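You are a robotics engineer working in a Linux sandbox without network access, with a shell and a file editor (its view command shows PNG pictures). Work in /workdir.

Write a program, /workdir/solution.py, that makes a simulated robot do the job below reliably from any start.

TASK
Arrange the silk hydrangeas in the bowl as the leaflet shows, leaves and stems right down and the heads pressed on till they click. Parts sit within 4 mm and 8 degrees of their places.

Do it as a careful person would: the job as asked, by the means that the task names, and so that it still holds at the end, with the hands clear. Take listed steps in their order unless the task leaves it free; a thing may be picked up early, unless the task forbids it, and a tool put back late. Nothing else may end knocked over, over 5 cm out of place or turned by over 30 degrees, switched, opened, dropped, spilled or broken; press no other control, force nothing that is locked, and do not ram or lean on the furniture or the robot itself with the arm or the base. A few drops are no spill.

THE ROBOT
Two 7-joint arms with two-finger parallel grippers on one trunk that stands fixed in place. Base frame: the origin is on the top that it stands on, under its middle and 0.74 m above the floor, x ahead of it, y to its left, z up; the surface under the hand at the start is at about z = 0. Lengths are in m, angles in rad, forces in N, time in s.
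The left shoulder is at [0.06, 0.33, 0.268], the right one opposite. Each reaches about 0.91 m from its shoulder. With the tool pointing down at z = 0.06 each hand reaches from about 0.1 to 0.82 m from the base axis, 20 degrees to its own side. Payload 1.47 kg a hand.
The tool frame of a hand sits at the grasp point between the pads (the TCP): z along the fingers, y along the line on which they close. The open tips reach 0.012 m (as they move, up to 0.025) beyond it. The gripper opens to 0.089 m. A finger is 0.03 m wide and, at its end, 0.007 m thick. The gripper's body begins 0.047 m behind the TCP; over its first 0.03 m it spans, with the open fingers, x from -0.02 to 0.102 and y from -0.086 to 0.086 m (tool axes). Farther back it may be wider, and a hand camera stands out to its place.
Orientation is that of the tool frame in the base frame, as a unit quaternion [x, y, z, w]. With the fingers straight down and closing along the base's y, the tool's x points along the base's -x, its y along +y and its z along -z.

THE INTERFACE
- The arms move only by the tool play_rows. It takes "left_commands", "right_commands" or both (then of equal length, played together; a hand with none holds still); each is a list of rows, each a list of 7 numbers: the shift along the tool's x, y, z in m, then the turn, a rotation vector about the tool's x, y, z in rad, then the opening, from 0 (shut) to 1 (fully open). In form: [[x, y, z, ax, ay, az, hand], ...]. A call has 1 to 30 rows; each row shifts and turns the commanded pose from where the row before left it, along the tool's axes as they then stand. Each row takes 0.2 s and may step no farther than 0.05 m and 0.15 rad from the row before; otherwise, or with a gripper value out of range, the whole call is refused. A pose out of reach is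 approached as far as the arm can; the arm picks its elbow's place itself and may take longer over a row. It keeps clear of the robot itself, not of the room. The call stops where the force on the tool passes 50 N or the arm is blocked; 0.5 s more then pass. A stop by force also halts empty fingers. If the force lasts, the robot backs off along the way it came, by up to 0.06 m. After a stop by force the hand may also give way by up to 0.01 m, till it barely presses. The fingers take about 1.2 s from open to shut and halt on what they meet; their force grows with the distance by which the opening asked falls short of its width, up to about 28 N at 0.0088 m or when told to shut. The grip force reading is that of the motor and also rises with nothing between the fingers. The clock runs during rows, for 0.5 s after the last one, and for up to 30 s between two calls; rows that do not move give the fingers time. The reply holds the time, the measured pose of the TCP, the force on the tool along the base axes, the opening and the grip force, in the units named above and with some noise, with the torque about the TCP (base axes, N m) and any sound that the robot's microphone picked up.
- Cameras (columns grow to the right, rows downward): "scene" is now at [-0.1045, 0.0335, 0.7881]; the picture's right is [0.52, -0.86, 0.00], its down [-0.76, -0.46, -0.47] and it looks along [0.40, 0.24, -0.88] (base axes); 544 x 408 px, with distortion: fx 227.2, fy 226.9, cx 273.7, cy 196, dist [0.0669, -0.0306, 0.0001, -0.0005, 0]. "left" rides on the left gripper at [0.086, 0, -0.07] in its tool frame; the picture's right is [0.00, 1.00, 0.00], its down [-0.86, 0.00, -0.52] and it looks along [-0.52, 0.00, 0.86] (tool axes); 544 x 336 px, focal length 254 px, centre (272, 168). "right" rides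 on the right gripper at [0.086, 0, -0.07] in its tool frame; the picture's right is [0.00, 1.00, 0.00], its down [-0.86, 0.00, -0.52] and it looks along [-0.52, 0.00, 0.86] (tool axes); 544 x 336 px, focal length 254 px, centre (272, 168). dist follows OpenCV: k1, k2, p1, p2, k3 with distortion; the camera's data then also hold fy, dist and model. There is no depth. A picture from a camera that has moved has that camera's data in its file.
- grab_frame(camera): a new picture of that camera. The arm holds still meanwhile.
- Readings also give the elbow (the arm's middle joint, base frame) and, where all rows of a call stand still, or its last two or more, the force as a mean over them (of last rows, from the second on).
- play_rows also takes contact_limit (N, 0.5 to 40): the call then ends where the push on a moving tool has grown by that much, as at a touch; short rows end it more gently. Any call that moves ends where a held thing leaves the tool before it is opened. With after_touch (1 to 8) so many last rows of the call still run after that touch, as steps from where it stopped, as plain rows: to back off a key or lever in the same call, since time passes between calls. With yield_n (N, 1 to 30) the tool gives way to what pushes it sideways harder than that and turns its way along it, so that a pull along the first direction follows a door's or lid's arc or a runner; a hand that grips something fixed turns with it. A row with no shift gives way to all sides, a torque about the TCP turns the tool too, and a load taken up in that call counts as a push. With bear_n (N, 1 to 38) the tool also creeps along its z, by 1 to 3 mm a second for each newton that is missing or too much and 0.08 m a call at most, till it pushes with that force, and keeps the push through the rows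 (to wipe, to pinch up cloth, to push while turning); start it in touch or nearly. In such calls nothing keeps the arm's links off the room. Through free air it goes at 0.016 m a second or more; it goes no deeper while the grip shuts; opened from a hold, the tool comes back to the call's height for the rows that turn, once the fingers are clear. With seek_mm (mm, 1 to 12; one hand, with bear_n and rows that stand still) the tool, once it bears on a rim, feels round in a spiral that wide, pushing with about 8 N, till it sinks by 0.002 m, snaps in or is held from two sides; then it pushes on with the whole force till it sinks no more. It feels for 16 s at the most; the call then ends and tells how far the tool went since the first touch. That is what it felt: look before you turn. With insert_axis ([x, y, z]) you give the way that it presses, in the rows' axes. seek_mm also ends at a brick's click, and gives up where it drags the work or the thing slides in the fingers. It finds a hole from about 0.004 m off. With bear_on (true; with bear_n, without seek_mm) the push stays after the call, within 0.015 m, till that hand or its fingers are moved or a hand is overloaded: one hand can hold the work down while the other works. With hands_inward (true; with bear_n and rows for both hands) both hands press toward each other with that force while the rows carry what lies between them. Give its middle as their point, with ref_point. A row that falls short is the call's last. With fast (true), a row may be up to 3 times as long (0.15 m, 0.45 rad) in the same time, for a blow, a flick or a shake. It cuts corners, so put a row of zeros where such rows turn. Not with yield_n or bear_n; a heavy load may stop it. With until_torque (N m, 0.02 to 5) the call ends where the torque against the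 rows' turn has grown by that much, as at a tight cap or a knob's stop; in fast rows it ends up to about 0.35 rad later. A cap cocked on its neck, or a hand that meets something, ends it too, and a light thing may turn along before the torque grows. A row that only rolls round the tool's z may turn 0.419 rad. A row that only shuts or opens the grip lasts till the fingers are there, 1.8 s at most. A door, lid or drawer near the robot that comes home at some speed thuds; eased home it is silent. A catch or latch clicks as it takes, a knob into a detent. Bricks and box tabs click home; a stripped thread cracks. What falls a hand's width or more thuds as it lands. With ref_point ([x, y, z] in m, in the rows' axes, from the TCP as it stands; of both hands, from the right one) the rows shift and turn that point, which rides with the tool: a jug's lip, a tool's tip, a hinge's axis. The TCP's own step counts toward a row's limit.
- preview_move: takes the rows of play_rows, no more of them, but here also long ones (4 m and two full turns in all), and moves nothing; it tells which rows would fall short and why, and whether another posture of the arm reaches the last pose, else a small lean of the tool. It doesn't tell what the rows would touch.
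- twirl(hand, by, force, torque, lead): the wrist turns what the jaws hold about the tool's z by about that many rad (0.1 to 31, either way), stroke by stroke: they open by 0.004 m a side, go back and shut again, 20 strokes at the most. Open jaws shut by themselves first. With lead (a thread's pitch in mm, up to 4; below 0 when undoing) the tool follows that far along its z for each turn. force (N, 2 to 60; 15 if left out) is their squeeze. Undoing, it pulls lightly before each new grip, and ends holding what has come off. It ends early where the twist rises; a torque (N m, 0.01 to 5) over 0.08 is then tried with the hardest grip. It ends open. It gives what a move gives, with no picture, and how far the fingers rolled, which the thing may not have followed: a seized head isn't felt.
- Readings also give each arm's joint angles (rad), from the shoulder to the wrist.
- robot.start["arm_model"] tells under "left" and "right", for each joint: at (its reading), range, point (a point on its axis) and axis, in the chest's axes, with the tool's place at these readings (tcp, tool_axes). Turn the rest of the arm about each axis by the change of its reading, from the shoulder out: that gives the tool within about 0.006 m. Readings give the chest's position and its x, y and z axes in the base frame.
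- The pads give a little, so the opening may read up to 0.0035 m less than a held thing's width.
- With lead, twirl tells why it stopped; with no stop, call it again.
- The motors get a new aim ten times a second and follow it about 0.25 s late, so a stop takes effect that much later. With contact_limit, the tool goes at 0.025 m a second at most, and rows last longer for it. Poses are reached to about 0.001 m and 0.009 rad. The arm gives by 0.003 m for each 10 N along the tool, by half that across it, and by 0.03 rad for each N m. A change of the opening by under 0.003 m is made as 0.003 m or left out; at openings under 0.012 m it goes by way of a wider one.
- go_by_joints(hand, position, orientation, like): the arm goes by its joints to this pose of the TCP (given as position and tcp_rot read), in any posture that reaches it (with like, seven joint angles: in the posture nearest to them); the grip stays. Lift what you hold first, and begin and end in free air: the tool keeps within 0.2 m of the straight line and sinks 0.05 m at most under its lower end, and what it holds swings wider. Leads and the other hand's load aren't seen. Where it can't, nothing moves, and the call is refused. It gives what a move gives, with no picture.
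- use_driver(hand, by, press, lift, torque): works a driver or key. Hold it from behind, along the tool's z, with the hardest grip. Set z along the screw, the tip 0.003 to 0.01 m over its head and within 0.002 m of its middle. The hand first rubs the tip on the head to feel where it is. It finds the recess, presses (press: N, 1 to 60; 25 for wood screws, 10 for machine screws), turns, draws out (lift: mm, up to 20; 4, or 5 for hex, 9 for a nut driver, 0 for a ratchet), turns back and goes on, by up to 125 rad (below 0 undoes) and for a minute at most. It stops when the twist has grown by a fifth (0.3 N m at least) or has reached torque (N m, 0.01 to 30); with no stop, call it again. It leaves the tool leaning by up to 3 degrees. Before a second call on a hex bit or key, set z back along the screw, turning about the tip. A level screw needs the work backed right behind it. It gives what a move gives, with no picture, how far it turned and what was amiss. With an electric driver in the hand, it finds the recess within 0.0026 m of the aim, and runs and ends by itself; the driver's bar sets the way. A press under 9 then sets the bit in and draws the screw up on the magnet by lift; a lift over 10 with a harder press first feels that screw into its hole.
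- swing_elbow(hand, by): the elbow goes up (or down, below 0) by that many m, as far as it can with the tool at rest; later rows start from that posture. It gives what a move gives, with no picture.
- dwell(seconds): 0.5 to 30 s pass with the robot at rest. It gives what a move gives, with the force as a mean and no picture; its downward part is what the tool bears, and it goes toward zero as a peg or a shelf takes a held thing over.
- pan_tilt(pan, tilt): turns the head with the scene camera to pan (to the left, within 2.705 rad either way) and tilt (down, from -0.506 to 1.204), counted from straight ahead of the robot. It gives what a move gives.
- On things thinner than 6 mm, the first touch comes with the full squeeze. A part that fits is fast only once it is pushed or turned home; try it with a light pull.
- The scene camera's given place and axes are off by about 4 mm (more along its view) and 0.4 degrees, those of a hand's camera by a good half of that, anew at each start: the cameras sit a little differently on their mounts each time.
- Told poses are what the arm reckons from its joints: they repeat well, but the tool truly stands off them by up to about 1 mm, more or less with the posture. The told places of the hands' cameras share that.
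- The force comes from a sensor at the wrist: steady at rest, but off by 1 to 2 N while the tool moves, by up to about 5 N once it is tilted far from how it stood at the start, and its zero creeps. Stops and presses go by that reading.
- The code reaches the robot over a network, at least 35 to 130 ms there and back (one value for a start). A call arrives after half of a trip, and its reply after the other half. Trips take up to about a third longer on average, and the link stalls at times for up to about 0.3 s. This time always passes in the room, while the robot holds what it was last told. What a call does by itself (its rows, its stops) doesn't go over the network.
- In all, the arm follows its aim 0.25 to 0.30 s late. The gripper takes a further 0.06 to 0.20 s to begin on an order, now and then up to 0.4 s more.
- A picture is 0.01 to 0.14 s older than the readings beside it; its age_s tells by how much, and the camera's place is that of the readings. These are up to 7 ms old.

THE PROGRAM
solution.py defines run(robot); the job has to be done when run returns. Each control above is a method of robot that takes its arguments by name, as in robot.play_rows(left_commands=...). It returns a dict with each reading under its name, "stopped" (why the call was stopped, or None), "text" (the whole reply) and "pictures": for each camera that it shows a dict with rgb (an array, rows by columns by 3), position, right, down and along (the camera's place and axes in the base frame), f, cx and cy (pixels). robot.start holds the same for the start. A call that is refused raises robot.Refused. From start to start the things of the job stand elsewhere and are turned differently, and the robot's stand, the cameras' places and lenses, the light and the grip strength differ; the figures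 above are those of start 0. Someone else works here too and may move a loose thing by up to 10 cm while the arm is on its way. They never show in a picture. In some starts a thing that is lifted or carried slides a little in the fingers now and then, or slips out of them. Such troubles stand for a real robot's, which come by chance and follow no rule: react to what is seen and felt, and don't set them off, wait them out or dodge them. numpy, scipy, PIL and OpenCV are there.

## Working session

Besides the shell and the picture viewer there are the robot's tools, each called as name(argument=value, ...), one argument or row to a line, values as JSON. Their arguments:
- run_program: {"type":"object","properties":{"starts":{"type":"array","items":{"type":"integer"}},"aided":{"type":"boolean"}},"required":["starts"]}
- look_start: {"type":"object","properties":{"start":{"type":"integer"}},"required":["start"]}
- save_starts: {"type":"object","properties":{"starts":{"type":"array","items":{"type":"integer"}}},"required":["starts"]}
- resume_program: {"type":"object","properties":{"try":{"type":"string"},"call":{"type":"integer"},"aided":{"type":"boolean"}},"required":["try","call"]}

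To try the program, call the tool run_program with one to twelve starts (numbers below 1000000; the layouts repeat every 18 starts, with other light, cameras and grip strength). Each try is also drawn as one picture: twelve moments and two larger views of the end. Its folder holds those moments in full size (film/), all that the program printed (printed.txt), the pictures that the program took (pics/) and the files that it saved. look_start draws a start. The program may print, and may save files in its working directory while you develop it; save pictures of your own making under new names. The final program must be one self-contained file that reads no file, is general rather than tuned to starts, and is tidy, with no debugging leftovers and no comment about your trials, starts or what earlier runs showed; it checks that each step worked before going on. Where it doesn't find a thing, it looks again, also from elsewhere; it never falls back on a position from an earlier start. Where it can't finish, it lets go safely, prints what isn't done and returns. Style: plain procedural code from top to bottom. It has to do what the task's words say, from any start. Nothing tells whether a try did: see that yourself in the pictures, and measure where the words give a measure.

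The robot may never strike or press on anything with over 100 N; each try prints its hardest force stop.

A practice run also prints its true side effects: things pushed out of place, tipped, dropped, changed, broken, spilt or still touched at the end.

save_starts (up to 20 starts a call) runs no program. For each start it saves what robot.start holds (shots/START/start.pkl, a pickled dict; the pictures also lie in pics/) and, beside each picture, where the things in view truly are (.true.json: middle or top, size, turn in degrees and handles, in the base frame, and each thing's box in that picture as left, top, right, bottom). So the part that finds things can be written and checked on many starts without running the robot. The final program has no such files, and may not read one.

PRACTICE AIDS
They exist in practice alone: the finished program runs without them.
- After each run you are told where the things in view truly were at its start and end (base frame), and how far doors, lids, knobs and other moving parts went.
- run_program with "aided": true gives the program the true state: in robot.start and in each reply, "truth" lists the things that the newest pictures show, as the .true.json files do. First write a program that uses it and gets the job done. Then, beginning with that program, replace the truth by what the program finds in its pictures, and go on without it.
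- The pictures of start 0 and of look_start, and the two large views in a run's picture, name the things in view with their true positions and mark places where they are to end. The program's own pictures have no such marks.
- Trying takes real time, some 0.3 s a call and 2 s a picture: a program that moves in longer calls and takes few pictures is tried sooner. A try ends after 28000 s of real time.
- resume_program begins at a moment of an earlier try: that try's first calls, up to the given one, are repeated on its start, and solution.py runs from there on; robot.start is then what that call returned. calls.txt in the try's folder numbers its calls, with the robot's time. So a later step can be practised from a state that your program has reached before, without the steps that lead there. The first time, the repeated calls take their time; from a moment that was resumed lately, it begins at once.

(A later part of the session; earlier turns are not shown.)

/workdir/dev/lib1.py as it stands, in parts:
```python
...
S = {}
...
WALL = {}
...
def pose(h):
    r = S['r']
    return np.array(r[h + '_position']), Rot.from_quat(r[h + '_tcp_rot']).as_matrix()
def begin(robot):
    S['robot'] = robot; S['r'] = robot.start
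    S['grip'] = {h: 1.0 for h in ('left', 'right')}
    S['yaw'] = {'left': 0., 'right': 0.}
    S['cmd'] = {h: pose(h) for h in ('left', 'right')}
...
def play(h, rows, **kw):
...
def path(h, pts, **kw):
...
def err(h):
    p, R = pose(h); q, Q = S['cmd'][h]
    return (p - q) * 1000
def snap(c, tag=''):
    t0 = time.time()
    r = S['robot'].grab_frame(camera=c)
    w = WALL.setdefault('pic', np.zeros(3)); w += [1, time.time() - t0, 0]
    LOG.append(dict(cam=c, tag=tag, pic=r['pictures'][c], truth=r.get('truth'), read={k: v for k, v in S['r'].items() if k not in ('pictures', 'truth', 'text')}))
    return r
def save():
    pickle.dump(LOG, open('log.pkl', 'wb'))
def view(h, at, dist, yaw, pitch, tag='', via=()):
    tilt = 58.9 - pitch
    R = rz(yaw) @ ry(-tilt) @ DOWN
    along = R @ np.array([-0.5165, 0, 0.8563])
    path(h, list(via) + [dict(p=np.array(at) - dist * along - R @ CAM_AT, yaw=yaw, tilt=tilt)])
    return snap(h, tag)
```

```bash
cd /workdir
cat > dev/e5.py <<'E'
import builtins
OUT = []
def print(*a):
    OUT.append(' '.join(str(x) for x in a))
KNOWN = []
def track(r):
    for t in r.get('truth') or []:
        if 'yaw' not in t: continue
        if any(k in t['name'] for k in ('bowl', 'board', 'leaflet')):
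            key = (t['name'], tuple(t['centre']))
            if key not in KNOWN:
                KNOWN.append(key); print('  SEEN', r.get('t'), key, t['yaw'])

def rel(h, name, tag):
    r = S['r']; p, R = pose(h); track(r)
    T = [t for t in r['truth'] if name in t['name'] and t['name'] != 'leaflet']
    t = min(T, key=lambda t: np.linalg.norm(t['centre'] - p))
    print('  %s %.1f z %.4f rel' % (tag, r['t'], p[2]), R.T @ (t['centre'] - p) * 1000, 'tilt', t['tilt'], 'c', t['centre'], 'op', r[h + '_opening'], r[h + '_grip_force'], 'F', r[h + '_force'], 'err', err(h))
    return R.T @ (t['centre'] - p), t

def resync(h, g):
    play(h, [[0, 0, 0, 0, 0, 0, g]])
    S['cmd'][h] = pose(h); S['grip'][h] = g

def one(h, name, src, g, dst, yaw, depth, force, tilt=0, yaw0=-180):
    print(name, src * 1000)
    path(h, [dict(p=(*src[:2], 0.21), yaw=yaw0, g=g), dict(p=src + np.array([0, 0, 0.05]), tilt=tilt)])
    snap(h, name + ' pre')
    path(h, [dict(p=src, step=0.02, tilt=tilt), dict(p=src, g=0, tilt=tilt)])
    a, t = rel(h, name, 'shut')
    r = path(h, [dict(p=src + np.array([0, 0, 0.03]), step=0.015, tilt=tilt), dict(p=(*src[:2], 0.21))])
    b, t = rel(h, name, 'up')
    if not r['stopped']:
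        r = path(h, [dict(p=(*dst[:2], 0.21), yaw=yaw), dict(p=dst)])
    snap(h, name + ' over')
    b, t = rel(h, name, 'over')
    if np.linalg.norm(a - b) > 0.0025 or r['stopped']: print('  SLIP', (b - a) * 1000, r['stopped'])
    if r['stopped']:
        resync(h, g)
        S['yaw'][h] = yaw
        p, R = pose(h); y = np.degrees(np.arctan2(-R[1, 0], -R[0, 0])); S['yaw'][h] = y - 360 if y > -20 else y
        path(h, [dict(p=(p[0], p[1], 0.22))]); snap(h, 'lost'); snap('scene', 'lost'); rel(h, name, 'lost')
        return False
    n = int(depth / 0.004)
    play(h, [[0, 0, depth / n, 0, 0, 0, 0]] * n, contact_limit=force)
    b, t = rel(h, name, 'in')
    play(h, [[0, 0, 0, 0, 0, 0, g]] + [[0, 0, -0.03, 0, 0, 0, g]] * 2)
    resync(h, g)
    rel(h, name, 'free')
    p, R = pose(h); S['cmd'][h] = (p, R)
    path(h, [dict(p=(p[0], p[1], 0.21))])
    return True

def ring(r, a, z): return np.array([0.297 + r * np.cos(np.radians(a)), 0.2875 + r * np.sin(np.radians(a)), z])

def job(robot):
    begin(robot)
    B = (0.297, 0.2875, 0.074)
    path('left', [dict(p=(0.35, 0.58, 0.28), yaw=-40)])
    view('right', (0.37, -0.05, 0.02), 0.34, -90, 80, 'survey')
    leaves = [t for t in snap('scene', 'survey')['truth'] if t['name'] == 'hydrangea leaf']
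    view('right', B, 0.2, -30, 70, 'bowl'); view('right', B, 0.17, -120, 59, 'bowl'); view('right', B, 0.22, -210, 59, 'bowl')
    view('right', (0.37, -0.05, 0.02), 0.3, -180, 70, 'survey', via=[dict(p=(0.35, 0.1, 0.25))])
    for t in leaves:
        if t['tilt'] != 4:
            for yaw in (-270, -180, -90, 0):
                view('right', t['centre'], 0.2, yaw, 55, 'loose')
            path('right', [dict(p=(0.35, -0.1, 0.25), yaw=0)])
    path('right', [dict(p=(0.3, -0.36, 0.3))])
    view('left', (0.32, 0.583, 0.05), 0.26, -40, 80, 'heads')
    view('left', B, 0.2, -60, 70, 'bowl'); view('left', B, 0.17, -150, 59, 'bowl'); view('left', B, 0.18, -260, 50, 'bowl')
    h = 'left'
    path(h, [dict(p=(0.3, 0.25, 0.22))])
    racked = [t for t in leaves if t['tilt'] == 4]
    for t, a in zip(racked, (-210, -150, -270, -330, -90, -30)):
        one(h, 'leaf', np.array([t['centre'][0] + 0.046, t['centre'][1], 0.074]), 0.3, ring(0.0717 - 0.002, a, 0.136), a, 0.032, 10, tilt=-3.5)
    ok = {}
    one(h, 'stem', np.array([0.402, 0.098, 0.118]), 0.3, ring(0, 0, 0.18), -180, 0.04, 6)
    for x, a in zip((0.372, 0.342, 0.312, 0.282, 0.252, 0.222), (180, 120, 240, 60, 300, 0)):
        ok[a] = one(h, 'stem', np.array([x, 0.098, 0.082]), 0.3, ring(0.06, a, 0.144), {180: -180, 120: -240, 240: -120, 60: -120, 300: -240, 0: -180}[a], 0.04, 6)
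    for (x, y), a in zip([(0.322, 0.503), (0.322, 0.663), (0.242, 0.663), (0.402, 0.583), (0.242, 0.503), (0.242, 0.583)], (180, 60, 300, 0, 120, 240)):
        one(h, 'head', np.array([x, y, 0.066]), 0.75, ring(0.06, a, 0.163), {180: -180, 120: -150, 240: -210, 60: -210, 300: -150, 0: -90}[a], 0.028, 22, yaw0=-135)
    one(h, 'head', np.array([0.322, 0.583, 0.066]), 0.75, ring(0, 0, 0.199), -180, 0.028, 22, yaw0=-135)
    view('left', B, 0.3, -180, 70, 'end')

def run(robot):
    try: job(robot)
    except Exception as e:
        import traceback; print(traceback.format_exc())
    print(WALL)
    open('out.txt', 'w').write('\n'.join(OUT))
    save()
E
cat dev/lib1.py dev/e5.py > solution.py
```

```text
(no output)
```

run_program(
  starts=[18,22,23,24,25,26,27,28,29,30,31,33],
  aided=true,
)

```text
start 18: the program ran to its end; ended at 355 s after 223 calls; force stops 0; side effects: none; picture: runs/007_start18/film.png
truly, at the start (base frame, m): hydrangea leaf middle [0.407, 0.05, 0.027], turned -1.0 degrees; hydrangea leaf middle [0.373, -0.032, 0.038], turned 180.0 degrees; hydrangea leaf middle [0.373, -0.096, 0.038], turned 180.0 degrees; hydrangea leaf middle [0.261, 0.032, 0.038], turned 180.0 degrees; hydrangea leaf middle [0.261, -0.032, 0.038], turned 180.0 degrees; hydrangea leaf middle [0.244, -0.133, 0.019], turned 30.0 degrees; long stem middle [0.402, 0.098, 0.07], turned -90.0 degrees; short stem middle [0.222, 0.098, 0.052], turned -90.0 degrees; short stem middle [0.252, 0.098, 0.052], turned -90.0 degrees; short stem middle [0.282, 0.098, 0.052], turned -90.0 degrees; short stem middle [0.312, 0.098, 0.052], turned -90.0 degrees; short stem middle [0.342, 0.098, 0.052], turned -90.0 degrees; short stem middle [0.372, 0.098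, 0.052], turned -90.0 degrees; pink hydrangea head middle [0.322, 0.583, 0.049], turned -90.0 degrees; white hydrangea head middle [0.242, 0.663, 0.049], turned -90.0 degrees; blue hydrangea head middle [0.402, 0.583, 0.049], turned -90.0 degrees
truly, at the end (base frame, m): hydrangea leaf middle [0.407, 0.046, 0.023], turned -16.0 degrees; hydrangea leaf middle [0.151, 0.246, 0.022], turned 74.0 degrees; hydrangea leaf middle [0.21, 0.211, 0.036], turned 142.0 degrees; hydrangea leaf middle [0.294, 0.402, 0.049], turned 89.0 degrees; hydrangea leaf middle [0.396, 0.346, 0.05], turned 30.0 degrees; hydrangea leaf middle [0.243, -0.133, 0.019], turned 29.0 degrees; long stem middle [0.294, 0.287, 0.099], turned -90.0 degrees; short stem middle [0.354, 0.286, 0.081], turned -89.0 degrees; short stem middle [0.279, 0.255, 0.083], turned 78.0 degrees; short stem middle [0.346, 0.38, 0.019], turned -26.0 degrees; short stem middle [0.271, 0.267, 0.079], turned -22.0 degrees; short stem middle [0.289, 0.317, 0.079], turned -126.0 degrees; pink hydrangea head middle [0.294, 0.287, 0.165], turned -135.0 degrees; white hydrangea head middle [0.329, 0.237, 0.099], turned -105.0 degrees; blue hydrangea head middle [0.448, 0.255, 0.039], turned -118.0 degrees; white hydrangea head middle [0.311, 0.331, 0.098], turned -171.0 degrees

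start 22: the program ran to its end; ended at 359 s after 223 calls; force stops 0; side effects: none; picture: runs/007_start22/film.png
truly, at the start (base frame, m): hydrangea leaf middle [0.373, 0.032, 0.038], turned -180.0 degrees; hydrangea leaf middle [0.373, -0.032, 0.038], turned -180.0 degrees; hydrangea leaf middle [0.486, -0.053, 0.023], turned -103.0 degrees; hydrangea leaf middle [0.261, 0.032, 0.038], turned -180.0 degrees; hydrangea leaf middle [0.261, -0.032, 0.038], turned -180.0 degrees; hydrangea leaf middle [0.261, -0.096, 0.038], turned -180.0 degrees; long stem middle [0.402, 0.098, 0.07], turned -90.0 degrees; short stem middle [0.312, 0.098, 0.052], turned -90.0 degrees; short stem middle [0.342, 0.098, 0.052], turned -90.0 degrees; short stem middle [0.372, 0.098, 0.052], turned -90.0 degrees; pink hydrangea head middle [0.322, 0.583, 0.049], turned -90.0 degrees; blue hydrangea head middle [0.402, 0.583, 0.049], turned -90.0 degrees; white hydrangea head middle [0.322, 0.663, 0.049], turned -90.0 degrees; white hydrangea head middle [0.322, 0.503, 0.049], turned -90.0 degrees; purple face cloth middle [0.606, -0.021, 0.027], its own corners [[0.63, 0.092, 0.003], [0.665, -0.027, 0.005], [0.569, -0.134, 0.003], [0.666, 0.002, 0.039]], 22% lying open; flower bowl middle [0.297, 0.288, 0.046], turned -90.0 degrees
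truly, at the end (base frame, m): hydrangea leaf middle [0.195, 0.346, 0.074], turned 150.0 degrees; hydrangea leaf middle [0.195, 0.229, 0.074], turned -150.0 degrees; hydrangea leaf middle [0.486, -0.053, 0.023], turned -103.0 degrees; hydrangea leaf middle [0.298, 0.406, 0.074], turned 90.0 degrees; hydrangea leaf middle [0.399, 0.347, 0.074], turned 30.0 degrees; hydrangea leaf middle [0.297, 0.171, 0.074], turned -90.0 degrees; long stem middle [0.298, 0.287, 0.099], turned -90.0 degrees; pink hydrangea head middle [0.3, 0.286, 0.165], turned -135.0 degrees; white hydrangea head middle [0.327, 0.236, 0.129], turned -105.0 degrees; blue hydrangea head middle [0.357, 0.288, 0.129], turned -45.0 degrees; white hydrangea head middle [0.327, 0.34, 0.129], turned -165.0 degrees; blue hydrangea head middle [0.267, 0.34, 0.129], turned -105.0 degrees; white hydrangea head middle [0.237, 0.288, 0.129], turned -135.0 degrees; blue hydrangea head middle [0.267, 0.236, 0.129], turned -165.0 degrees; flower bowl middle [0.297, 0.288, 0.046], turned -90.0 degrees; flower work board middle [0.357, 0.288, 0.019], turned -90.0 degrees

start 23: the program ran to its end; ended at 352 s after 223 calls; force stops 0; side effects: none; picture: runs/007_start23/film.png
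truly, at the start (base frame, m): hydrangea leaf middle [0.47, 0.058, 0.016], turned 169.0 degrees; hydrangea leaf middle [0.373, -0.032, 0.038], turned 180.0 degrees; hydrangea leaf middle [0.373, -0.096, 0.038], turned 180.0 degrees; hydrangea leaf middle [0.261, 0.032, 0.038], turned 180.0 degrees; hydrangea leaf middle [0.261, -0.032, 0.038], turned 180.0 degrees; hydrangea leaf middle [0.261, -0.096, 0.038], turned 180.0 degrees; long stem middle [0.402, 0.098, 0.07], turned -90.0 degrees; short stem middle [0.312, 0.098, 0.052], turned -90.0 degrees; short stem middle [0.342, 0.098, 0.052], turned -90.0 degrees; short stem middle [0.372, 0.098, 0.052], turned -90.0 degrees; pink hydrangea head middle [0.322, 0.583, 0.049], turned -90.0 degrees; white hydrangea head middle [0.242, 0.663, 0.049], turned -90.0 degrees; blue hydrangea head middle [0.402, 0.583, 0.049], turned -90.0 degrees; white hydrangea head middle [0.322, 0.663, 0.049], turned -90.0 degrees; blue hydrangea head middle [0.242, 0.503, 0.049], turned -90.0 degrees; blue hydrangea head middle [0.242, 0.583, 0.049], turned -90.0 degrees
truly, at the end (base frame, m): hydrangea leaf middle [0.47, 0.058, 0.016], turned 169.0 degrees; hydrangea leaf middle [0.195, 0.347, 0.074], turned 150.0 degrees; hydrangea leaf middle [0.195, 0.23, 0.074], turned -150.0 degrees; hydrangea leaf middle [0.297, 0.406, 0.074], turned 90.0 degrees; hydrangea leaf middle [0.399, 0.346, 0.074], turned 30.0 degrees; hydrangea leaf middle [0.297, 0.17, 0.074], turned -90.0 degrees; pink hydrangea head middle [0.3, 0.285, 0.165], turned -135.0 degrees; white hydrangea head middle [0.327, 0.236, 0.129], turned -105.0 degrees; blue hydrangea head middle [0.357, 0.288, 0.129], turned -45.0 degrees; white hydrangea head middle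 [0.327, 0.34, 0.129], turned -165.0 degrees; blue hydrangea head middle [0.267, 0.34, 0.129], turned -105.0 degrees; white hydrangea head middle [0.237, 0.288, 0.129], turned -135.0 degrees; blue hydrangea head middle [0.267, 0.236, 0.129], turned -165.0 degrees; flower bowl middle [0.297, 0.288, 0.046], turned -90.0 degrees; flower work board middle [0.357, 0.288, 0.019], turned -90.0 degrees; blue sleep shorts middle [0.307, -0.344, 0.032], its own corners (two of the hem, then the upper outer ends) [[0.355, -0.384, 0.001], [0.335, -0.274, 0.001], [0.358, -0.257, 0.026], [0.398, -0.387, 0.005]], the middle of its top edge [0.315, -0.259, 0.045], 19% lying open

start 24: the program ran to its end; ended at 348 s after 223 calls; force stops 0; side effects: none; picture: runs/007_start24/film.png
truly, at the start (base frame, m): hydrangea leaf middle [0.482, 0.067, 0.016], turned 3.0 degrees; hydrangea leaf middle [0.482, -0.058, 0.023], turned -97.0 degrees; hydrangea leaf middle [0.373, -0.096, 0.038], turned -180.0 degrees; hydrangea leaf middle [0.261, 0.032, 0.038], turned -180.0 degrees; hydrangea leaf middle [0.261, -0.032, 0.038], turned -180.0 degrees; hydrangea leaf middle [0.261, -0.096, 0.038], turned -180.0 degrees; long stem middle [0.402, 0.098, 0.07], turned -90.0 degrees; short stem middle [0.222, 0.098, 0.052], turned -90.0 degrees; short stem middle [0.252, 0.098, 0.052], turned -90.0 degrees; short stem middle [0.312, 0.098, 0.052], turned -90.0 degrees; short stem middle [0.372, 0.098, 0.052], turned -90.0 degrees; pink hydrangea head middle [0.322, 0.583, 0.049], turned -90.0 degrees; white hydrangea head middle [0.242, 0.663, 0.049], turned -90.0 degrees; blue hydrangea head middle [0.402, 0.583, 0.049], turned -90.0 degrees; white hydrangea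 head middle [0.322, 0.663, 0.049], turned -90.0 degrees; blue hydrangea head middle [0.242, 0.503, 0.049], turned -90.0 degrees
truly, at the end (base frame, m): hydrangea leaf middle [0.482, 0.067, 0.016], turned 3.0 degrees; hydrangea leaf middle [0.482, -0.058, 0.023], turned -97.0 degrees; hydrangea leaf middle [0.195, 0.347, 0.074], turned 150.0 degrees; hydrangea leaf middle [0.195, 0.229, 0.074], turned -150.0 degrees; hydrangea leaf middle [0.297, 0.406, 0.074], turned 90.0 degrees; hydrangea leaf middle [0.399, 0.347, 0.074], turned 30.0 degrees; long stem middle [0.297, 0.288, 0.099], turned -90.0 degrees; pink hydrangea head middle [0.297, 0.288, 0.165], turned -135.0 degrees; white hydrangea head middle [0.327, 0.236, 0.129], turned -105.0 degrees; blue hydrangea head middle [0.357, 0.288, 0.129], turned -45.0 degrees; white hydrangea head middle [0.327, 0.34, 0.129], turned -165.0 degrees; blue hydrangea head middle [0.267, 0.34, 0.129], turned -105.0 degrees; white hydrangea head middle [0.237, 0.288, 0.129], turned -135.0 degrees; blue hydrangea head middle [0.267, 0.236, 0.129], turned -165.0 degrees; flower bowl middle [0.297, 0.288, 0.046], turned -90.0 degrees; flower work board middle [0.357, 0.288, 0.019], turned -90.0 degrees

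start 25: the program ran to its end; ended at 351 s after 223 calls; force stops 0; side effects: none; picture: runs/007_start25/film.png
truly, at the start (base frame, m): hydrangea leaf middle [0.373, 0.032, 0.038], turned 180.0 degrees; hydrangea leaf middle [0.373, -0.032, 0.038], turned 180.0 degrees; hydrangea leaf middle [0.372, -0.179, 0.022], turned -31.0 degrees; hydrangea leaf middle [0.261, 0.032, 0.038], turned 180.0 degrees; hydrangea leaf middle [0.261, -0.032, 0.038], turned 180.0 degrees; hydrangea leaf middle [0.261, -0.096, 0.038], turned 180.0 degrees; long stem middle [0.402, 0.098, 0.07], turned -90.0 degrees; short stem middle [0.222, 0.098, 0.052], turned -90.0 degrees; short stem middle [0.372, 0.098, 0.052], turned -90.0 degrees; pink hydrangea head middle [0.322, 0.583, 0.049], turned -90.0 degrees; white hydrangea head middle [0.242, 0.663, 0.049], turned -90.0 degrees; blue hydrangea head middle [0.402, 0.583, 0.049], turned -90.0 degrees; white hydrangea head middle [0.322, 0.663, 0.049], turned -90.0 degrees; blue hydrangea head middle [0.242, 0.503, 0.049], turned -90.0 degrees; white hydrangea head middle [0.322, 0.503, 0.049], turned -90.0 degrees; blue hydrangea head middle [0.242, 0.583, 0.049], turned -90.0 degrees
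truly, at the end (base frame, m): hydrangea leaf middle [0.195, 0.346, 0.074], turned 150.0 degrees; hydrangea leaf middle [0.195, 0.229, 0.074], turned -150.0 degrees; hydrangea leaf middle [0.372, -0.179, 0.022], turned -31.0 degrees; hydrangea leaf middle [0.297, 0.405, 0.074], turned 90.0 degrees; hydrangea leaf middle [0.399, 0.347, 0.074], turned 30.0 degrees; hydrangea leaf middle [0.298, 0.17, 0.074], turned -90.0 degrees; long stem middle [0.297, 0.288, 0.099], turned -90.0 degrees; pink hydrangea head middle [0.297, 0.288, 0.165], turned -134.0 degrees; white hydrangea head middle [0.327, 0.236, 0.129], turned -105.0 degrees; blue hydrangea head middle [0.357, 0.288, 0.129], turned -45.0 degrees; white hydrangea head middle [0.327, 0.34, 0.129], turned -165.0 degrees; blue hydrangea head middle [0.267, 0.34, 0.129], turned -105.0 degrees; white hydrangea head middle [0.239, 0.287, 0.129], turned -135.0 degrees; blue hydrangea head middle [0.267, 0.236, 0.129], turned -165.0 degrees; flower bowl middle [0.297, 0.288, 0.046], turned -90.0 degrees; flower work board middle [0.357, 0.288, 0.019], turned -90.0 degrees

start 26: the program ran to its end; ended at 376 s after 223 calls; force stops 0; side effects: none; picture: runs/007_start26/film.png
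truly, at the start (base frame, m): hydrangea leaf middle [0.48, 0.016, 0.016], turned -160.0 degrees; hydrangea leaf middle [0.373, -0.032, 0.038], turned 180.0 degrees; hydrangea leaf middle [0.373, -0.096, 0.038], turned 180.0 degrees; hydrangea leaf middle [0.261, 0.032, 0.038], turned 180.0 degrees; hydrangea leaf middle [0.261, -0.032, 0.038], turned 180.0 degrees; hydrangea leaf middle [0.218, -0.123, 0.009], turned 140.0 degrees; long stem middle [0.402, 0.098, 0.07], turned -90.0 degrees; short stem middle [0.342, 0.098, 0.052], turned -90.0 degrees; short stem middle [0.372, 0.098, 0.052], turned -90.0 degrees; pink hydrangea head middle [0.322, 0.583, 0.049], turned -90.0 degrees; white hydrangea head middle [0.242, 0.663, 0.049], turned -90.0 degrees; blue hydrangea head middle [0.402, 0.583, 0.049], turned -90.0 degrees; white hydrangea head middle [0.322, 0.663, 0.049], turned -90.0 degrees; blue hydrangea head middle [0.242, 0.503, 0.049], turned -90.0 degrees; white hydrangea head middle [0.322, 0.503, 0.049], turned -90.0 degrees; blue hydrangea head middle [0.242, 0.583, 0.049], turned -90.0 degrees
truly, at the end (base frame, m): hydrangea leaf middle [0.48, 0.016, 0.016], turned -160.0 degrees; hydrangea leaf middle [0.195, 0.347, 0.074], turned 150.0 degrees; hydrangea leaf middle [0.196, 0.229, 0.074], turned -150.0 degrees; hydrangea leaf middle [0.297, 0.406, 0.074], turned 90.0 degrees; hydrangea leaf middle [0.399, 0.347, 0.074], turned 30.0 degrees; hydrangea leaf middle [0.218, -0.123, 0.009], turned 140.0 degrees; long stem middle [0.298, 0.287, 0.099], turned -90.0 degrees; pink hydrangea head middle [0.299, 0.285, 0.165], turned -135.0 degrees; white hydrangea head middle [0.327, 0.236, 0.129], turned -105.0 degrees; blue hydrangea head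 middle [0.358, 0.288, 0.129], turned -45.0 degrees; white hydrangea head middle [0.327, 0.34, 0.129], turned -165.0 degrees; blue hydrangea head middle [0.267, 0.34, 0.129], turned -105.0 degrees; white hydrangea head middle [0.237, 0.288, 0.129], turned -135.0 degrees; blue hydrangea head middle [0.267, 0.236, 0.129], turned -165.0 degrees; flower bowl middle [0.297, 0.288, 0.046], turned -90.0 degrees; flower work board middle [0.357, 0.288, 0.019], turned -90.0 degrees

start 27: the program ran to its end; ended at 362 s after 223 calls; force stops 0; side effects: none; picture: runs/007_start27/film.png
truly, at the start (base frame, m): hydrangea leaf middle [0.373, 0.032, 0.038], turned 180.0 degrees; hydrangea leaf middle [0.5, -0.026, 0.016], turned 60.0 degrees; hydrangea leaf middle [0.373, -0.096, 0.038], turned 180.0 degrees; hydrangea leaf middle [0.261, 0.032, 0.038], turned 180.0 degrees; hydrangea leaf middle [0.261, -0.032, 0.038], turned 180.0 degrees; hydrangea leaf middle [0.261, -0.096, 0.038], turned 180.0 degrees; long stem middle [0.402, 0.098, 0.07], turned -90.0 degrees; short stem middle [0.312, 0.098, 0.052], turned -90.0 degrees; short stem middle [0.372, 0.098, 0.052], turned -90.0 degrees; pink hydrangea head middle [0.322, 0.583, 0.049], turned -90.0 degrees; white hydrangea head middle [0.242, 0.663, 0.049], turned -90.0 degrees; blue hydrangea head middle [0.402, 0.583, 0.049], turned -90.0 degrees; white hydrangea head middle [0.322, 0.663, 0.049], turned -90.0 degrees; blue hydrangea head middle [0.242, 0.503, 0.049], turned -90.0 degrees; white hydrangea head middle [0.322, 0.503, 0.049], turned -90.0 degrees; blue hydrangea head middle [0.242, 0.583, 0.049], turned -90.0 degrees
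truly, at the end (base frame, m): hydrangea leaf middle [0.195, 0.346, 0.074], turned 150.0 degrees; hydrangea leaf middle [0.5, -0.026, 0.016], turned 60.0 degrees; hydrangea leaf middle [0.196, 0.229, 0.074], turned -150.0 degrees; hydrangea leaf middle [0.297, 0.405, 0.074], turned 90.0 degrees; hydrangea leaf middle [0.399, 0.347, 0.074], turned 30.0 degrees; hydrangea leaf middle [0.298, 0.17, 0.074], turned -90.0 degrees; pink hydrangea head middle [0.3, 0.286, 0.165], turned -135.0 degrees; white hydrangea head middle [0.328, 0.236, 0.129], turned -105.0 degrees; blue hydrangea head middle [0.358, 0.288, 0.129], turned -45.0 degrees; white hydrangea head middle [0.327, 0.34, 0.129], turned -165.0 degrees; blue hydrangea head middle [0.268, 0.34, 0.129], turned -105.0 degrees; white hydrangea head middle [0.237, 0.288, 0.129], turned -135.0 degrees; blue hydrangea head middle [0.267, 0.236, 0.129], turned -165.0 degrees; flower bowl middle [0.297, 0.288, 0.046], turned -90.0 degrees; flower work board middle [0.357, 0.288, 0.019], turned -90.0 degrees; blue sleep shorts middle [0.307, -0.344, 0.032], its own corners (two of the hem, then the upper outer ends) [[0.355, -0.384, 0.001], [0.335, -0.274, 0.001], [0.358, -0.257, 0.026], [0.398, -0.387, 0.005]], the middle of its top edge [0.315, -0.259, 0.045], 19% lying open

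start 28: the program ran to its end; ended at 335 s after 222 calls; force stops 0; side effects: none; picture: runs/007_start28/film.png
truly, at the start (base frame, m): hydrangea leaf middle [0.373, 0.032, 0.038], turned 180.0 degrees; hydrangea leaf middle [0.373, -0.032, 0.038], turned 180.0 degrees; hydrangea leaf middle [0.477, -0.044, 0.023], turned 65.0 degrees; hydrangea leaf middle [0.261, 0.032, 0.038], turned 180.0 degrees; hydrangea leaf middle [0.261, -0.032, 0.038], turned 180.0 degrees; hydrangea leaf middle [0.261, -0.096, 0.038], turned 180.0 degrees; long stem middle [0.402, 0.098, 0.07], turned -90.0 degrees; short stem middle [0.222, 0.098, 0.052], turned -90.0 degrees; short stem middle [0.252, 0.098, 0.052], turned -90.0 degrees; short stem middle [0.282, 0.098, 0.052], turned -90.0 degrees; short stem middle [0.312, 0.098, 0.052], turned -90.0 degrees; short stem middle [0.342, 0.098, 0.052], turned -90.0 degrees; short stem middle [0.372, 0.098, 0.052], turned -90.0 degrees; pink hydrangea head middle [0.322, 0.583, 0.049], turned -90.0 degrees; white hydrangea head middle [0.242, 0.663, 0.049], turned -90.0 degrees; blue hydrangea head middle [0.402, 0.583, 0.049], turned -90.0 degrees
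truly, at the end (base frame, m): hydrangea leaf middle [0.195, 0.346, 0.074], turned 150.0 degrees; hydrangea leaf middle [0.223, 0.245, 0.047], turned -157.0 degrees; hydrangea leaf middle [0.477, -0.044, 0.023], turned 65.0 degrees; hydrangea leaf middle [0.298, 0.403, 0.049], turned 89.0 degrees; hydrangea leaf middle [0.399, 0.346, 0.074], turned 30.0 degrees; hydrangea leaf middle [0.298, 0.203, 0.051], turned -90.0 degrees; long stem middle [0.298, 0.287, 0.099], turned -90.0 degrees; short stem middle [0.282, 0.099, 0.052], turned -75.0 degrees; pink hydrangea head middle [0.301, 0.285, 0.165], turned -135.0 degrees; white hydrangea head middle [0.328, 0.236, 0.129], turned -105.0 degrees; blue hydrangea head middle [0.357, 0.288, 0.129], turned -45.0 degrees; white hydrangea head middle [0.328, 0.339, 0.099], turned -165.0 degrees; blue hydrangea head middle [0.268, 0.34, 0.129], turned -105.0 degrees; white hydrangea head middle [0.237, 0.288, 0.129], turned -135.0 degrees; blue hydrangea head middle [0.267, 0.236, 0.129], turned -165.0 degrees; flower bowl middle [0.297, 0.288, 0.046], turned -90.0 degrees

start 29: the program ran to its end; ended at 350 s after 223 calls; force stops 0; side effects: none; picture: runs/007_start29/film.png
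truly, at the start (base frame, m): hydrangea leaf middle [0.373, 0.032, 0.038], turned -180.0 degrees; hydrangea leaf middle [0.477, 0.003, 0.016], turned -174.0 degrees; hydrangea leaf middle [0.373, -0.096, 0.038], turned -180.0 degrees; hydrangea leaf middle [0.261, 0.032, 0.038], turned -180.0 degrees; hydrangea leaf middle [0.261, -0.032, 0.038], turned -180.0 degrees; hydrangea leaf middle [0.261, -0.096, 0.038], turned -180.0 degrees; long stem middle [0.402, 0.098, 0.07], turned -90.0 degrees; short stem middle [0.312, 0.098, 0.052], turned -90.0 degrees; short stem middle [0.342, 0.098, 0.052], turned -90.0 degrees; short stem middle [0.372, 0.098, 0.052], turned -90.0 degrees; pink hydrangea head middle [0.322, 0.583, 0.049], turned -90.0 degrees; white hydrangea head middle [0.242, 0.663, 0.049], turned -90.0 degrees; blue hydrangea head middle [0.402, 0.583, 0.049], turned -90.0 degrees; white hydrangea head middle [0.322, 0.663, 0.049], turned -90.0 degrees; blue hydrangea head middle [0.242, 0.503, 0.049], turned -90.0 degrees; white hydrangea head middle [0.322, 0.503, 0.049], turned -90.0 degrees
truly, at the end (base frame, m): hydrangea leaf middle [0.195, 0.346, 0.074], turned 150.0 degrees; hydrangea leaf middle [0.477, 0.003, 0.016], turned -174.0 degrees; hydrangea leaf middle [0.195, 0.229, 0.074], turned -150.0 degrees; hydrangea leaf middle [0.297, 0.406, 0.074], turned 90.0 degrees; hydrangea leaf middle [0.373, 0.332, 0.051], turned 30.0 degrees; hydrangea leaf middle [0.297, 0.17, 0.074], turned -90.0 degrees; pink hydrangea head middle [0.3, 0.288, 0.165], turned -135.0 degrees; white hydrangea head middle [0.327, 0.237, 0.129], turned -105.0 degrees; blue hydrangea head middle [0.357, 0.288, 0.129], turned -45.0 degrees; white hydrangea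 head middle [0.327, 0.34, 0.129], turned -165.0 degrees; blue hydrangea head middle [0.267, 0.34, 0.129], turned -105.0 degrees; white hydrangea head middle [0.237, 0.289, 0.129], turned -135.0 degrees; blue hydrangea head middle [0.267, 0.236, 0.129], turned -165.0 degrees; flower bowl middle [0.297, 0.288, 0.046], turned -90.0 degrees; flower work board middle [0.357, 0.288, 0.019], turned -90.0 degrees; blue sleep shorts middle [0.307, -0.344, 0.032], its own corners (two of the hem, then the upper outer ends) [[0.355, -0.384, 0.001], [0.336, -0.274, 0.001], [0.358, -0.257, 0.026], [0.399, -0.387, 0.005]], the middle of its top edge [0.315, -0.259, 0.045], 19% lying open

start 30: the program ran to its end; ended at 365 s after 223 calls; force stops 0; side effects: none; picture: runs/007_start30/film.png
truly, at the start (base frame, m): hydrangea leaf middle [0.501, -0.005, 0.015], turned -46.0 degrees; hydrangea leaf middle [0.373, -0.032, 0.038], turned -180.0 degrees; hydrangea leaf middle [0.373, -0.096, 0.038], turned -180.0 degrees; hydrangea leaf middle [0.261, 0.032, 0.038], turned -180.0 degrees; hydrangea leaf middle [0.261, -0.032, 0.038], turned -180.0 degrees; hydrangea leaf middle [0.261, -0.096, 0.038], turned -180.0 degrees; long stem middle [0.402, 0.098, 0.07], turned -90.0 degrees; short stem middle [0.222, 0.098, 0.052], turned -90.0 degrees; short stem middle [0.252, 0.098, 0.052], turned -90.0 degrees; short stem middle [0.282, 0.098, 0.052], turned -90.0 degrees; short stem middle [0.312, 0.098, 0.052], turned -90.0 degrees; short stem middle [0.342, 0.098, 0.052], turned -90.0 degrees; short stem middle [0.372, 0.098, 0.052], turned -90.0 degrees; pink hydrangea head middle [0.322, 0.583, 0.049], turned -90.0 degrees; blue hydrangea head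 middle [0.402, 0.583, 0.049], turned -90.0 degrees; white hydrangea head middle [0.322, 0.663, 0.049], turned -90.0 degrees
truly, at the end (base frame, m): hydrangea leaf middle [0.501, -0.005, 0.015], turned -46.0 degrees; hydrangea leaf middle [0.168, 0.279, 0.022], turned 110.0 degrees; hydrangea leaf middle [0.229, 0.192, 0.036], turned 161.0 degrees; hydrangea leaf middle [0.297, 0.406, 0.074], turned 90.0 degrees; hydrangea leaf middle [0.399, 0.347, 0.077], turned 30.0 degrees; hydrangea leaf middle [0.297, 0.17, 0.074], turned -90.0 degrees; long stem middle [0.298, 0.288, 0.099], turned -90.0 degrees; pink hydrangea head middle [0.3, 0.288, 0.165], turned -135.0 degrees; white hydrangea head middle [0.328, 0.236, 0.129], turned -105.0 degrees; blue hydrangea head middle [0.357, 0.288, 0.129], turned -45.0 degrees; white hydrangea head middle [0.327, 0.34, 0.129], turned -165.0 degrees; blue hydrangea head middle [0.267, 0.34, 0.129], turned -105.0 degrees; white hydrangea head middle [0.237, 0.288, 0.129], turned -135.0 degrees; blue hydrangea head middle [0.267, 0.236, 0.129], turned -165.0 degrees; flower bowl middle [0.297, 0.288, 0.046], turned -90.0 degrees; flower work board middle [0.357, 0.288, 0.019], turned -90.0 degrees

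start 31: the program ran to its end; ended at 345 s after 223 calls; force stops 0; side effects: none; picture: runs/007_start31/film.png
truly, at the start (base frame, m): hydrangea leaf middle [0.373, 0.032, 0.038], turned -180.0 degrees; hydrangea leaf middle [0.373, -0.032, 0.038], turned -180.0 degrees; hydrangea leaf middle [0.373, -0.096, 0.038], turned -180.0 degrees; hydrangea leaf middle [0.261, 0.032, 0.038], turned -180.0 degrees; hydrangea leaf middle [0.261, -0.032, 0.038], turned -180.0 degrees; hydrangea leaf middle [0.251, -0.115, 0.023], turned -7.0 degrees; long stem middle [0.402, 0.098, 0.07], turned -90.0 degrees; short stem middle [0.222, 0.098, 0.052], turned -90.0 degrees; short stem middle [0.252, 0.098, 0.052], turned -90.0 degrees; short stem middle [0.282, 0.098, 0.052], turned -90.0 degrees; short stem middle [0.312, 0.098, 0.052], turned -90.0 degrees; short stem middle [0.342, 0.098, 0.052], turned -90.0 degrees; short stem middle [0.372, 0.098, 0.052], turned -90.0 degrees; pink hydrangea head middle [0.322, 0.583, 0.049], turned -90.0 degrees; blue hydrangea head middle [0.402, 0.583, 0.049], turned -90.0 degrees; white hydrangea head middle [0.322, 0.663, 0.049], turned -90.0 degrees
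truly, at the end (base frame, m): hydrangea leaf middle [0.195, 0.346, 0.074], turned 150.0 degrees; hydrangea leaf middle [0.195, 0.229, 0.074], turned -150.0 degrees; hydrangea leaf middle [0.297, 0.406, 0.074], turned 90.0 degrees; hydrangea leaf middle [0.4, 0.347, 0.08], turned 30.0 degrees; hydrangea leaf middle [0.298, 0.17, 0.074], turned -90.0 degrees; hydrangea leaf middle [0.251, -0.115, 0.023], turned -7.0 degrees; long stem middle [0.298, 0.287, 0.099], turned -90.0 degrees; pink hydrangea head middle [0.3, 0.285, 0.165], turned -135.0 degrees; white hydrangea head middle [0.327, 0.236, 0.129], turned -105.0 degrees; blue hydrangea head middle [0.357, 0.288, 0.129], turned -45.0 degrees; white hydrangea head middle [0.327, 0.34, 0.129], turned -165.0 degrees; blue hydrangea head middle [0.267, 0.34, 0.129], turned -105.0 degrees; white hydrangea head middle [0.237, 0.288, 0.129], turned -135.0 degrees; blue hydrangea head middle [0.267, 0.236, 0.129], turned -165.0 degrees; flower bowl middle [0.297, 0.288, 0.046], turned -90.0 degrees; flower work board middle [0.357, 0.288, 0.019], turned -90.0 degrees

start 33: the program ran to its end; ended at 351 s after 223 calls; force stops 0; side effects: none; picture: runs/007_start33/film.png
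truly, at the start (base frame, m): hydrangea leaf middle [0.488, 0.037, 0.016], turned 146.0 degrees; hydrangea leaf middle [0.373, -0.032, 0.038], turned -180.0 degrees; hydrangea leaf middle [0.373, -0.096, 0.038], turned -180.0 degrees; hydrangea leaf middle [0.261, 0.032, 0.038], turned -180.0 degrees; hydrangea leaf middle [0.261, -0.032, 0.038], turned -180.0 degrees; hydrangea leaf middle [0.261, -0.096, 0.038], turned -180.0 degrees; long stem middle [0.402, 0.098, 0.07], turned -90.0 degrees; short stem middle [0.222, 0.098, 0.052], turned -90.0 degrees; short stem middle [0.252, 0.098, 0.052], turned -90.0 degrees; short stem middle [0.282, 0.098, 0.052], turned -90.0 degrees; short stem middle [0.312, 0.098, 0.052], turned -90.0 degrees; short stem middle [0.342, 0.098, 0.052], turned -90.0 degrees; short stem middle [0.372, 0.098, 0.052], turned -90.0 degrees; pink hydrangea head middle [0.322, 0.583, 0.049], turned -90.0 degrees; blue hydrangea head middle [0.402, 0.583, 0.049], turned -90.0 degrees; white hydrangea head middle [0.322, 0.663, 0.049], turned -90.0 degrees
truly, at the end (base frame, m): hydrangea leaf middle [0.488, 0.037, 0.016], turned 146.0 degrees; hydrangea leaf middle [0.195, 0.347, 0.074], turned 150.0 degrees; hydrangea leaf middle [0.195, 0.23, 0.074], turned -150.0 degrees; hydrangea leaf middle [0.297, 0.406, 0.074], turned 90.0 degrees; hydrangea leaf middle [0.399, 0.347, 0.074], turned 30.0 degrees; hydrangea leaf middle [0.297, 0.171, 0.074], turned -90.0 degrees; long stem middle [0.297, 0.288, 0.099], turned -90.0 degrees; pink hydrangea head middle [0.297, 0.289, 0.165], turned -135.0 degrees; white hydrangea head middle [0.327, 0.236, 0.129], turned -105.0 degrees; blue hydrangea head middle [0.357, 0.289, 0.129], turned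 -45.0 degrees; white hydrangea head middle [0.327, 0.34, 0.129], turned -165.0 degrees; blue hydrangea head middle [0.267, 0.34, 0.129], turned -105.0 degrees; white hydrangea head middle [0.237, 0.289, 0.129], turned -135.0 degrees; blue hydrangea head middle [0.267, 0.236, 0.129], turned -165.0 degrees; flower bowl middle [0.297, 0.288, 0.046], turned -90.0 degrees; flower work board middle [0.357, 0.288, 0.019], turned -90.0 degrees
```

```bash
cd /workdir; for d in runs/007*; do echo $d; grep -E "SLIP|lost|Trace|Error|TEXT" $d/out.txt | grep -v "heard: snap'\]" | cut -c1-250; grep -c "heard: snap" $d/out.txt; done
```

```text
runs/007_start18
  SLIP [  30.3 -238.6   97.8] None
  SLIP [ -69.  -150.6   97.2] None
  SLIP [-78.2  27.   47.3] None
  SLIP [ -64.6 -162.8   47.9] None
2
runs/007_start22
7
runs/007_start23
  SLIP [ 1.9 -0.3  2.5] None
  SLIP [2.1 1.7 0.5] None
7
runs/007_start24
  SLIP [ -51.2 -158.3   96.8] None
7
runs/007_start25
7
runs/007_start26
  SLIP [ -51.  -158.3   96.6] None
7
runs/007_start27
7
runs/007_start28
  SLIP [20.4 -1.7 32.6] None
  SLIP [18.7 -1.6 30. ] None
   TEXT ['stopped in row 5 (left hand): the held thing left the tool; the commanded pose is now the measured one']
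  SLIP [ -0.3  -0.7 111.5] stopped in row 5 (left hand): the held thing left the tool; the commanded pose is now the measured one
  lost 194.2 z 0.2206 rel [  0.7  -0.4 168.6] tilt 0 c [0.282, 0.099, 0.052] op 0.0268 0.1 F [0.0, 0.2, 0.0] err [-0.7  0.3  0.6]
  SLIP [  27.8 -238.5   97.9] None
  SLIP [ -71.1 -265.    97.1] None
  SLIP [-0.  -0.5  3.8] None
  SLIP [-60.4  30.7  47.4] None
  SLIP [ -5.9 -87.6  18.6] None
6
runs/007_start29
  SLIP [15.5 -1.4 29.8] None
7
runs/007_start30
  SLIP [1.1 0.6 3. ] None
  SLIP [14.9  1.4 26.3] None
  SLIP [2.  0.1 4.7] None
  SLIP [  26.5 -238.2   97.8] None
  SLIP [ -69.3 -263.8   97.1] None
  SLIP [-60.6  29.   18.6] None
  SLIP [  -3.6 -147.6   16.1] None
7
runs/007_start31
  SLIP [  29.7 -239.5   96.6] None
  SLIP [ -69.4 -265.7   97.2] None
  SLIP [-108.1  -87.6   15.7] None
7
runs/007_start33
  SLIP [  26.9 -238.4   97.7] None
  SLIP [ -71.5 -264.4   96.2] None
  SLIP [-60.   29.4  17.1] None
  SLIP [  -5.2 -148.8   18. ] None
7
```

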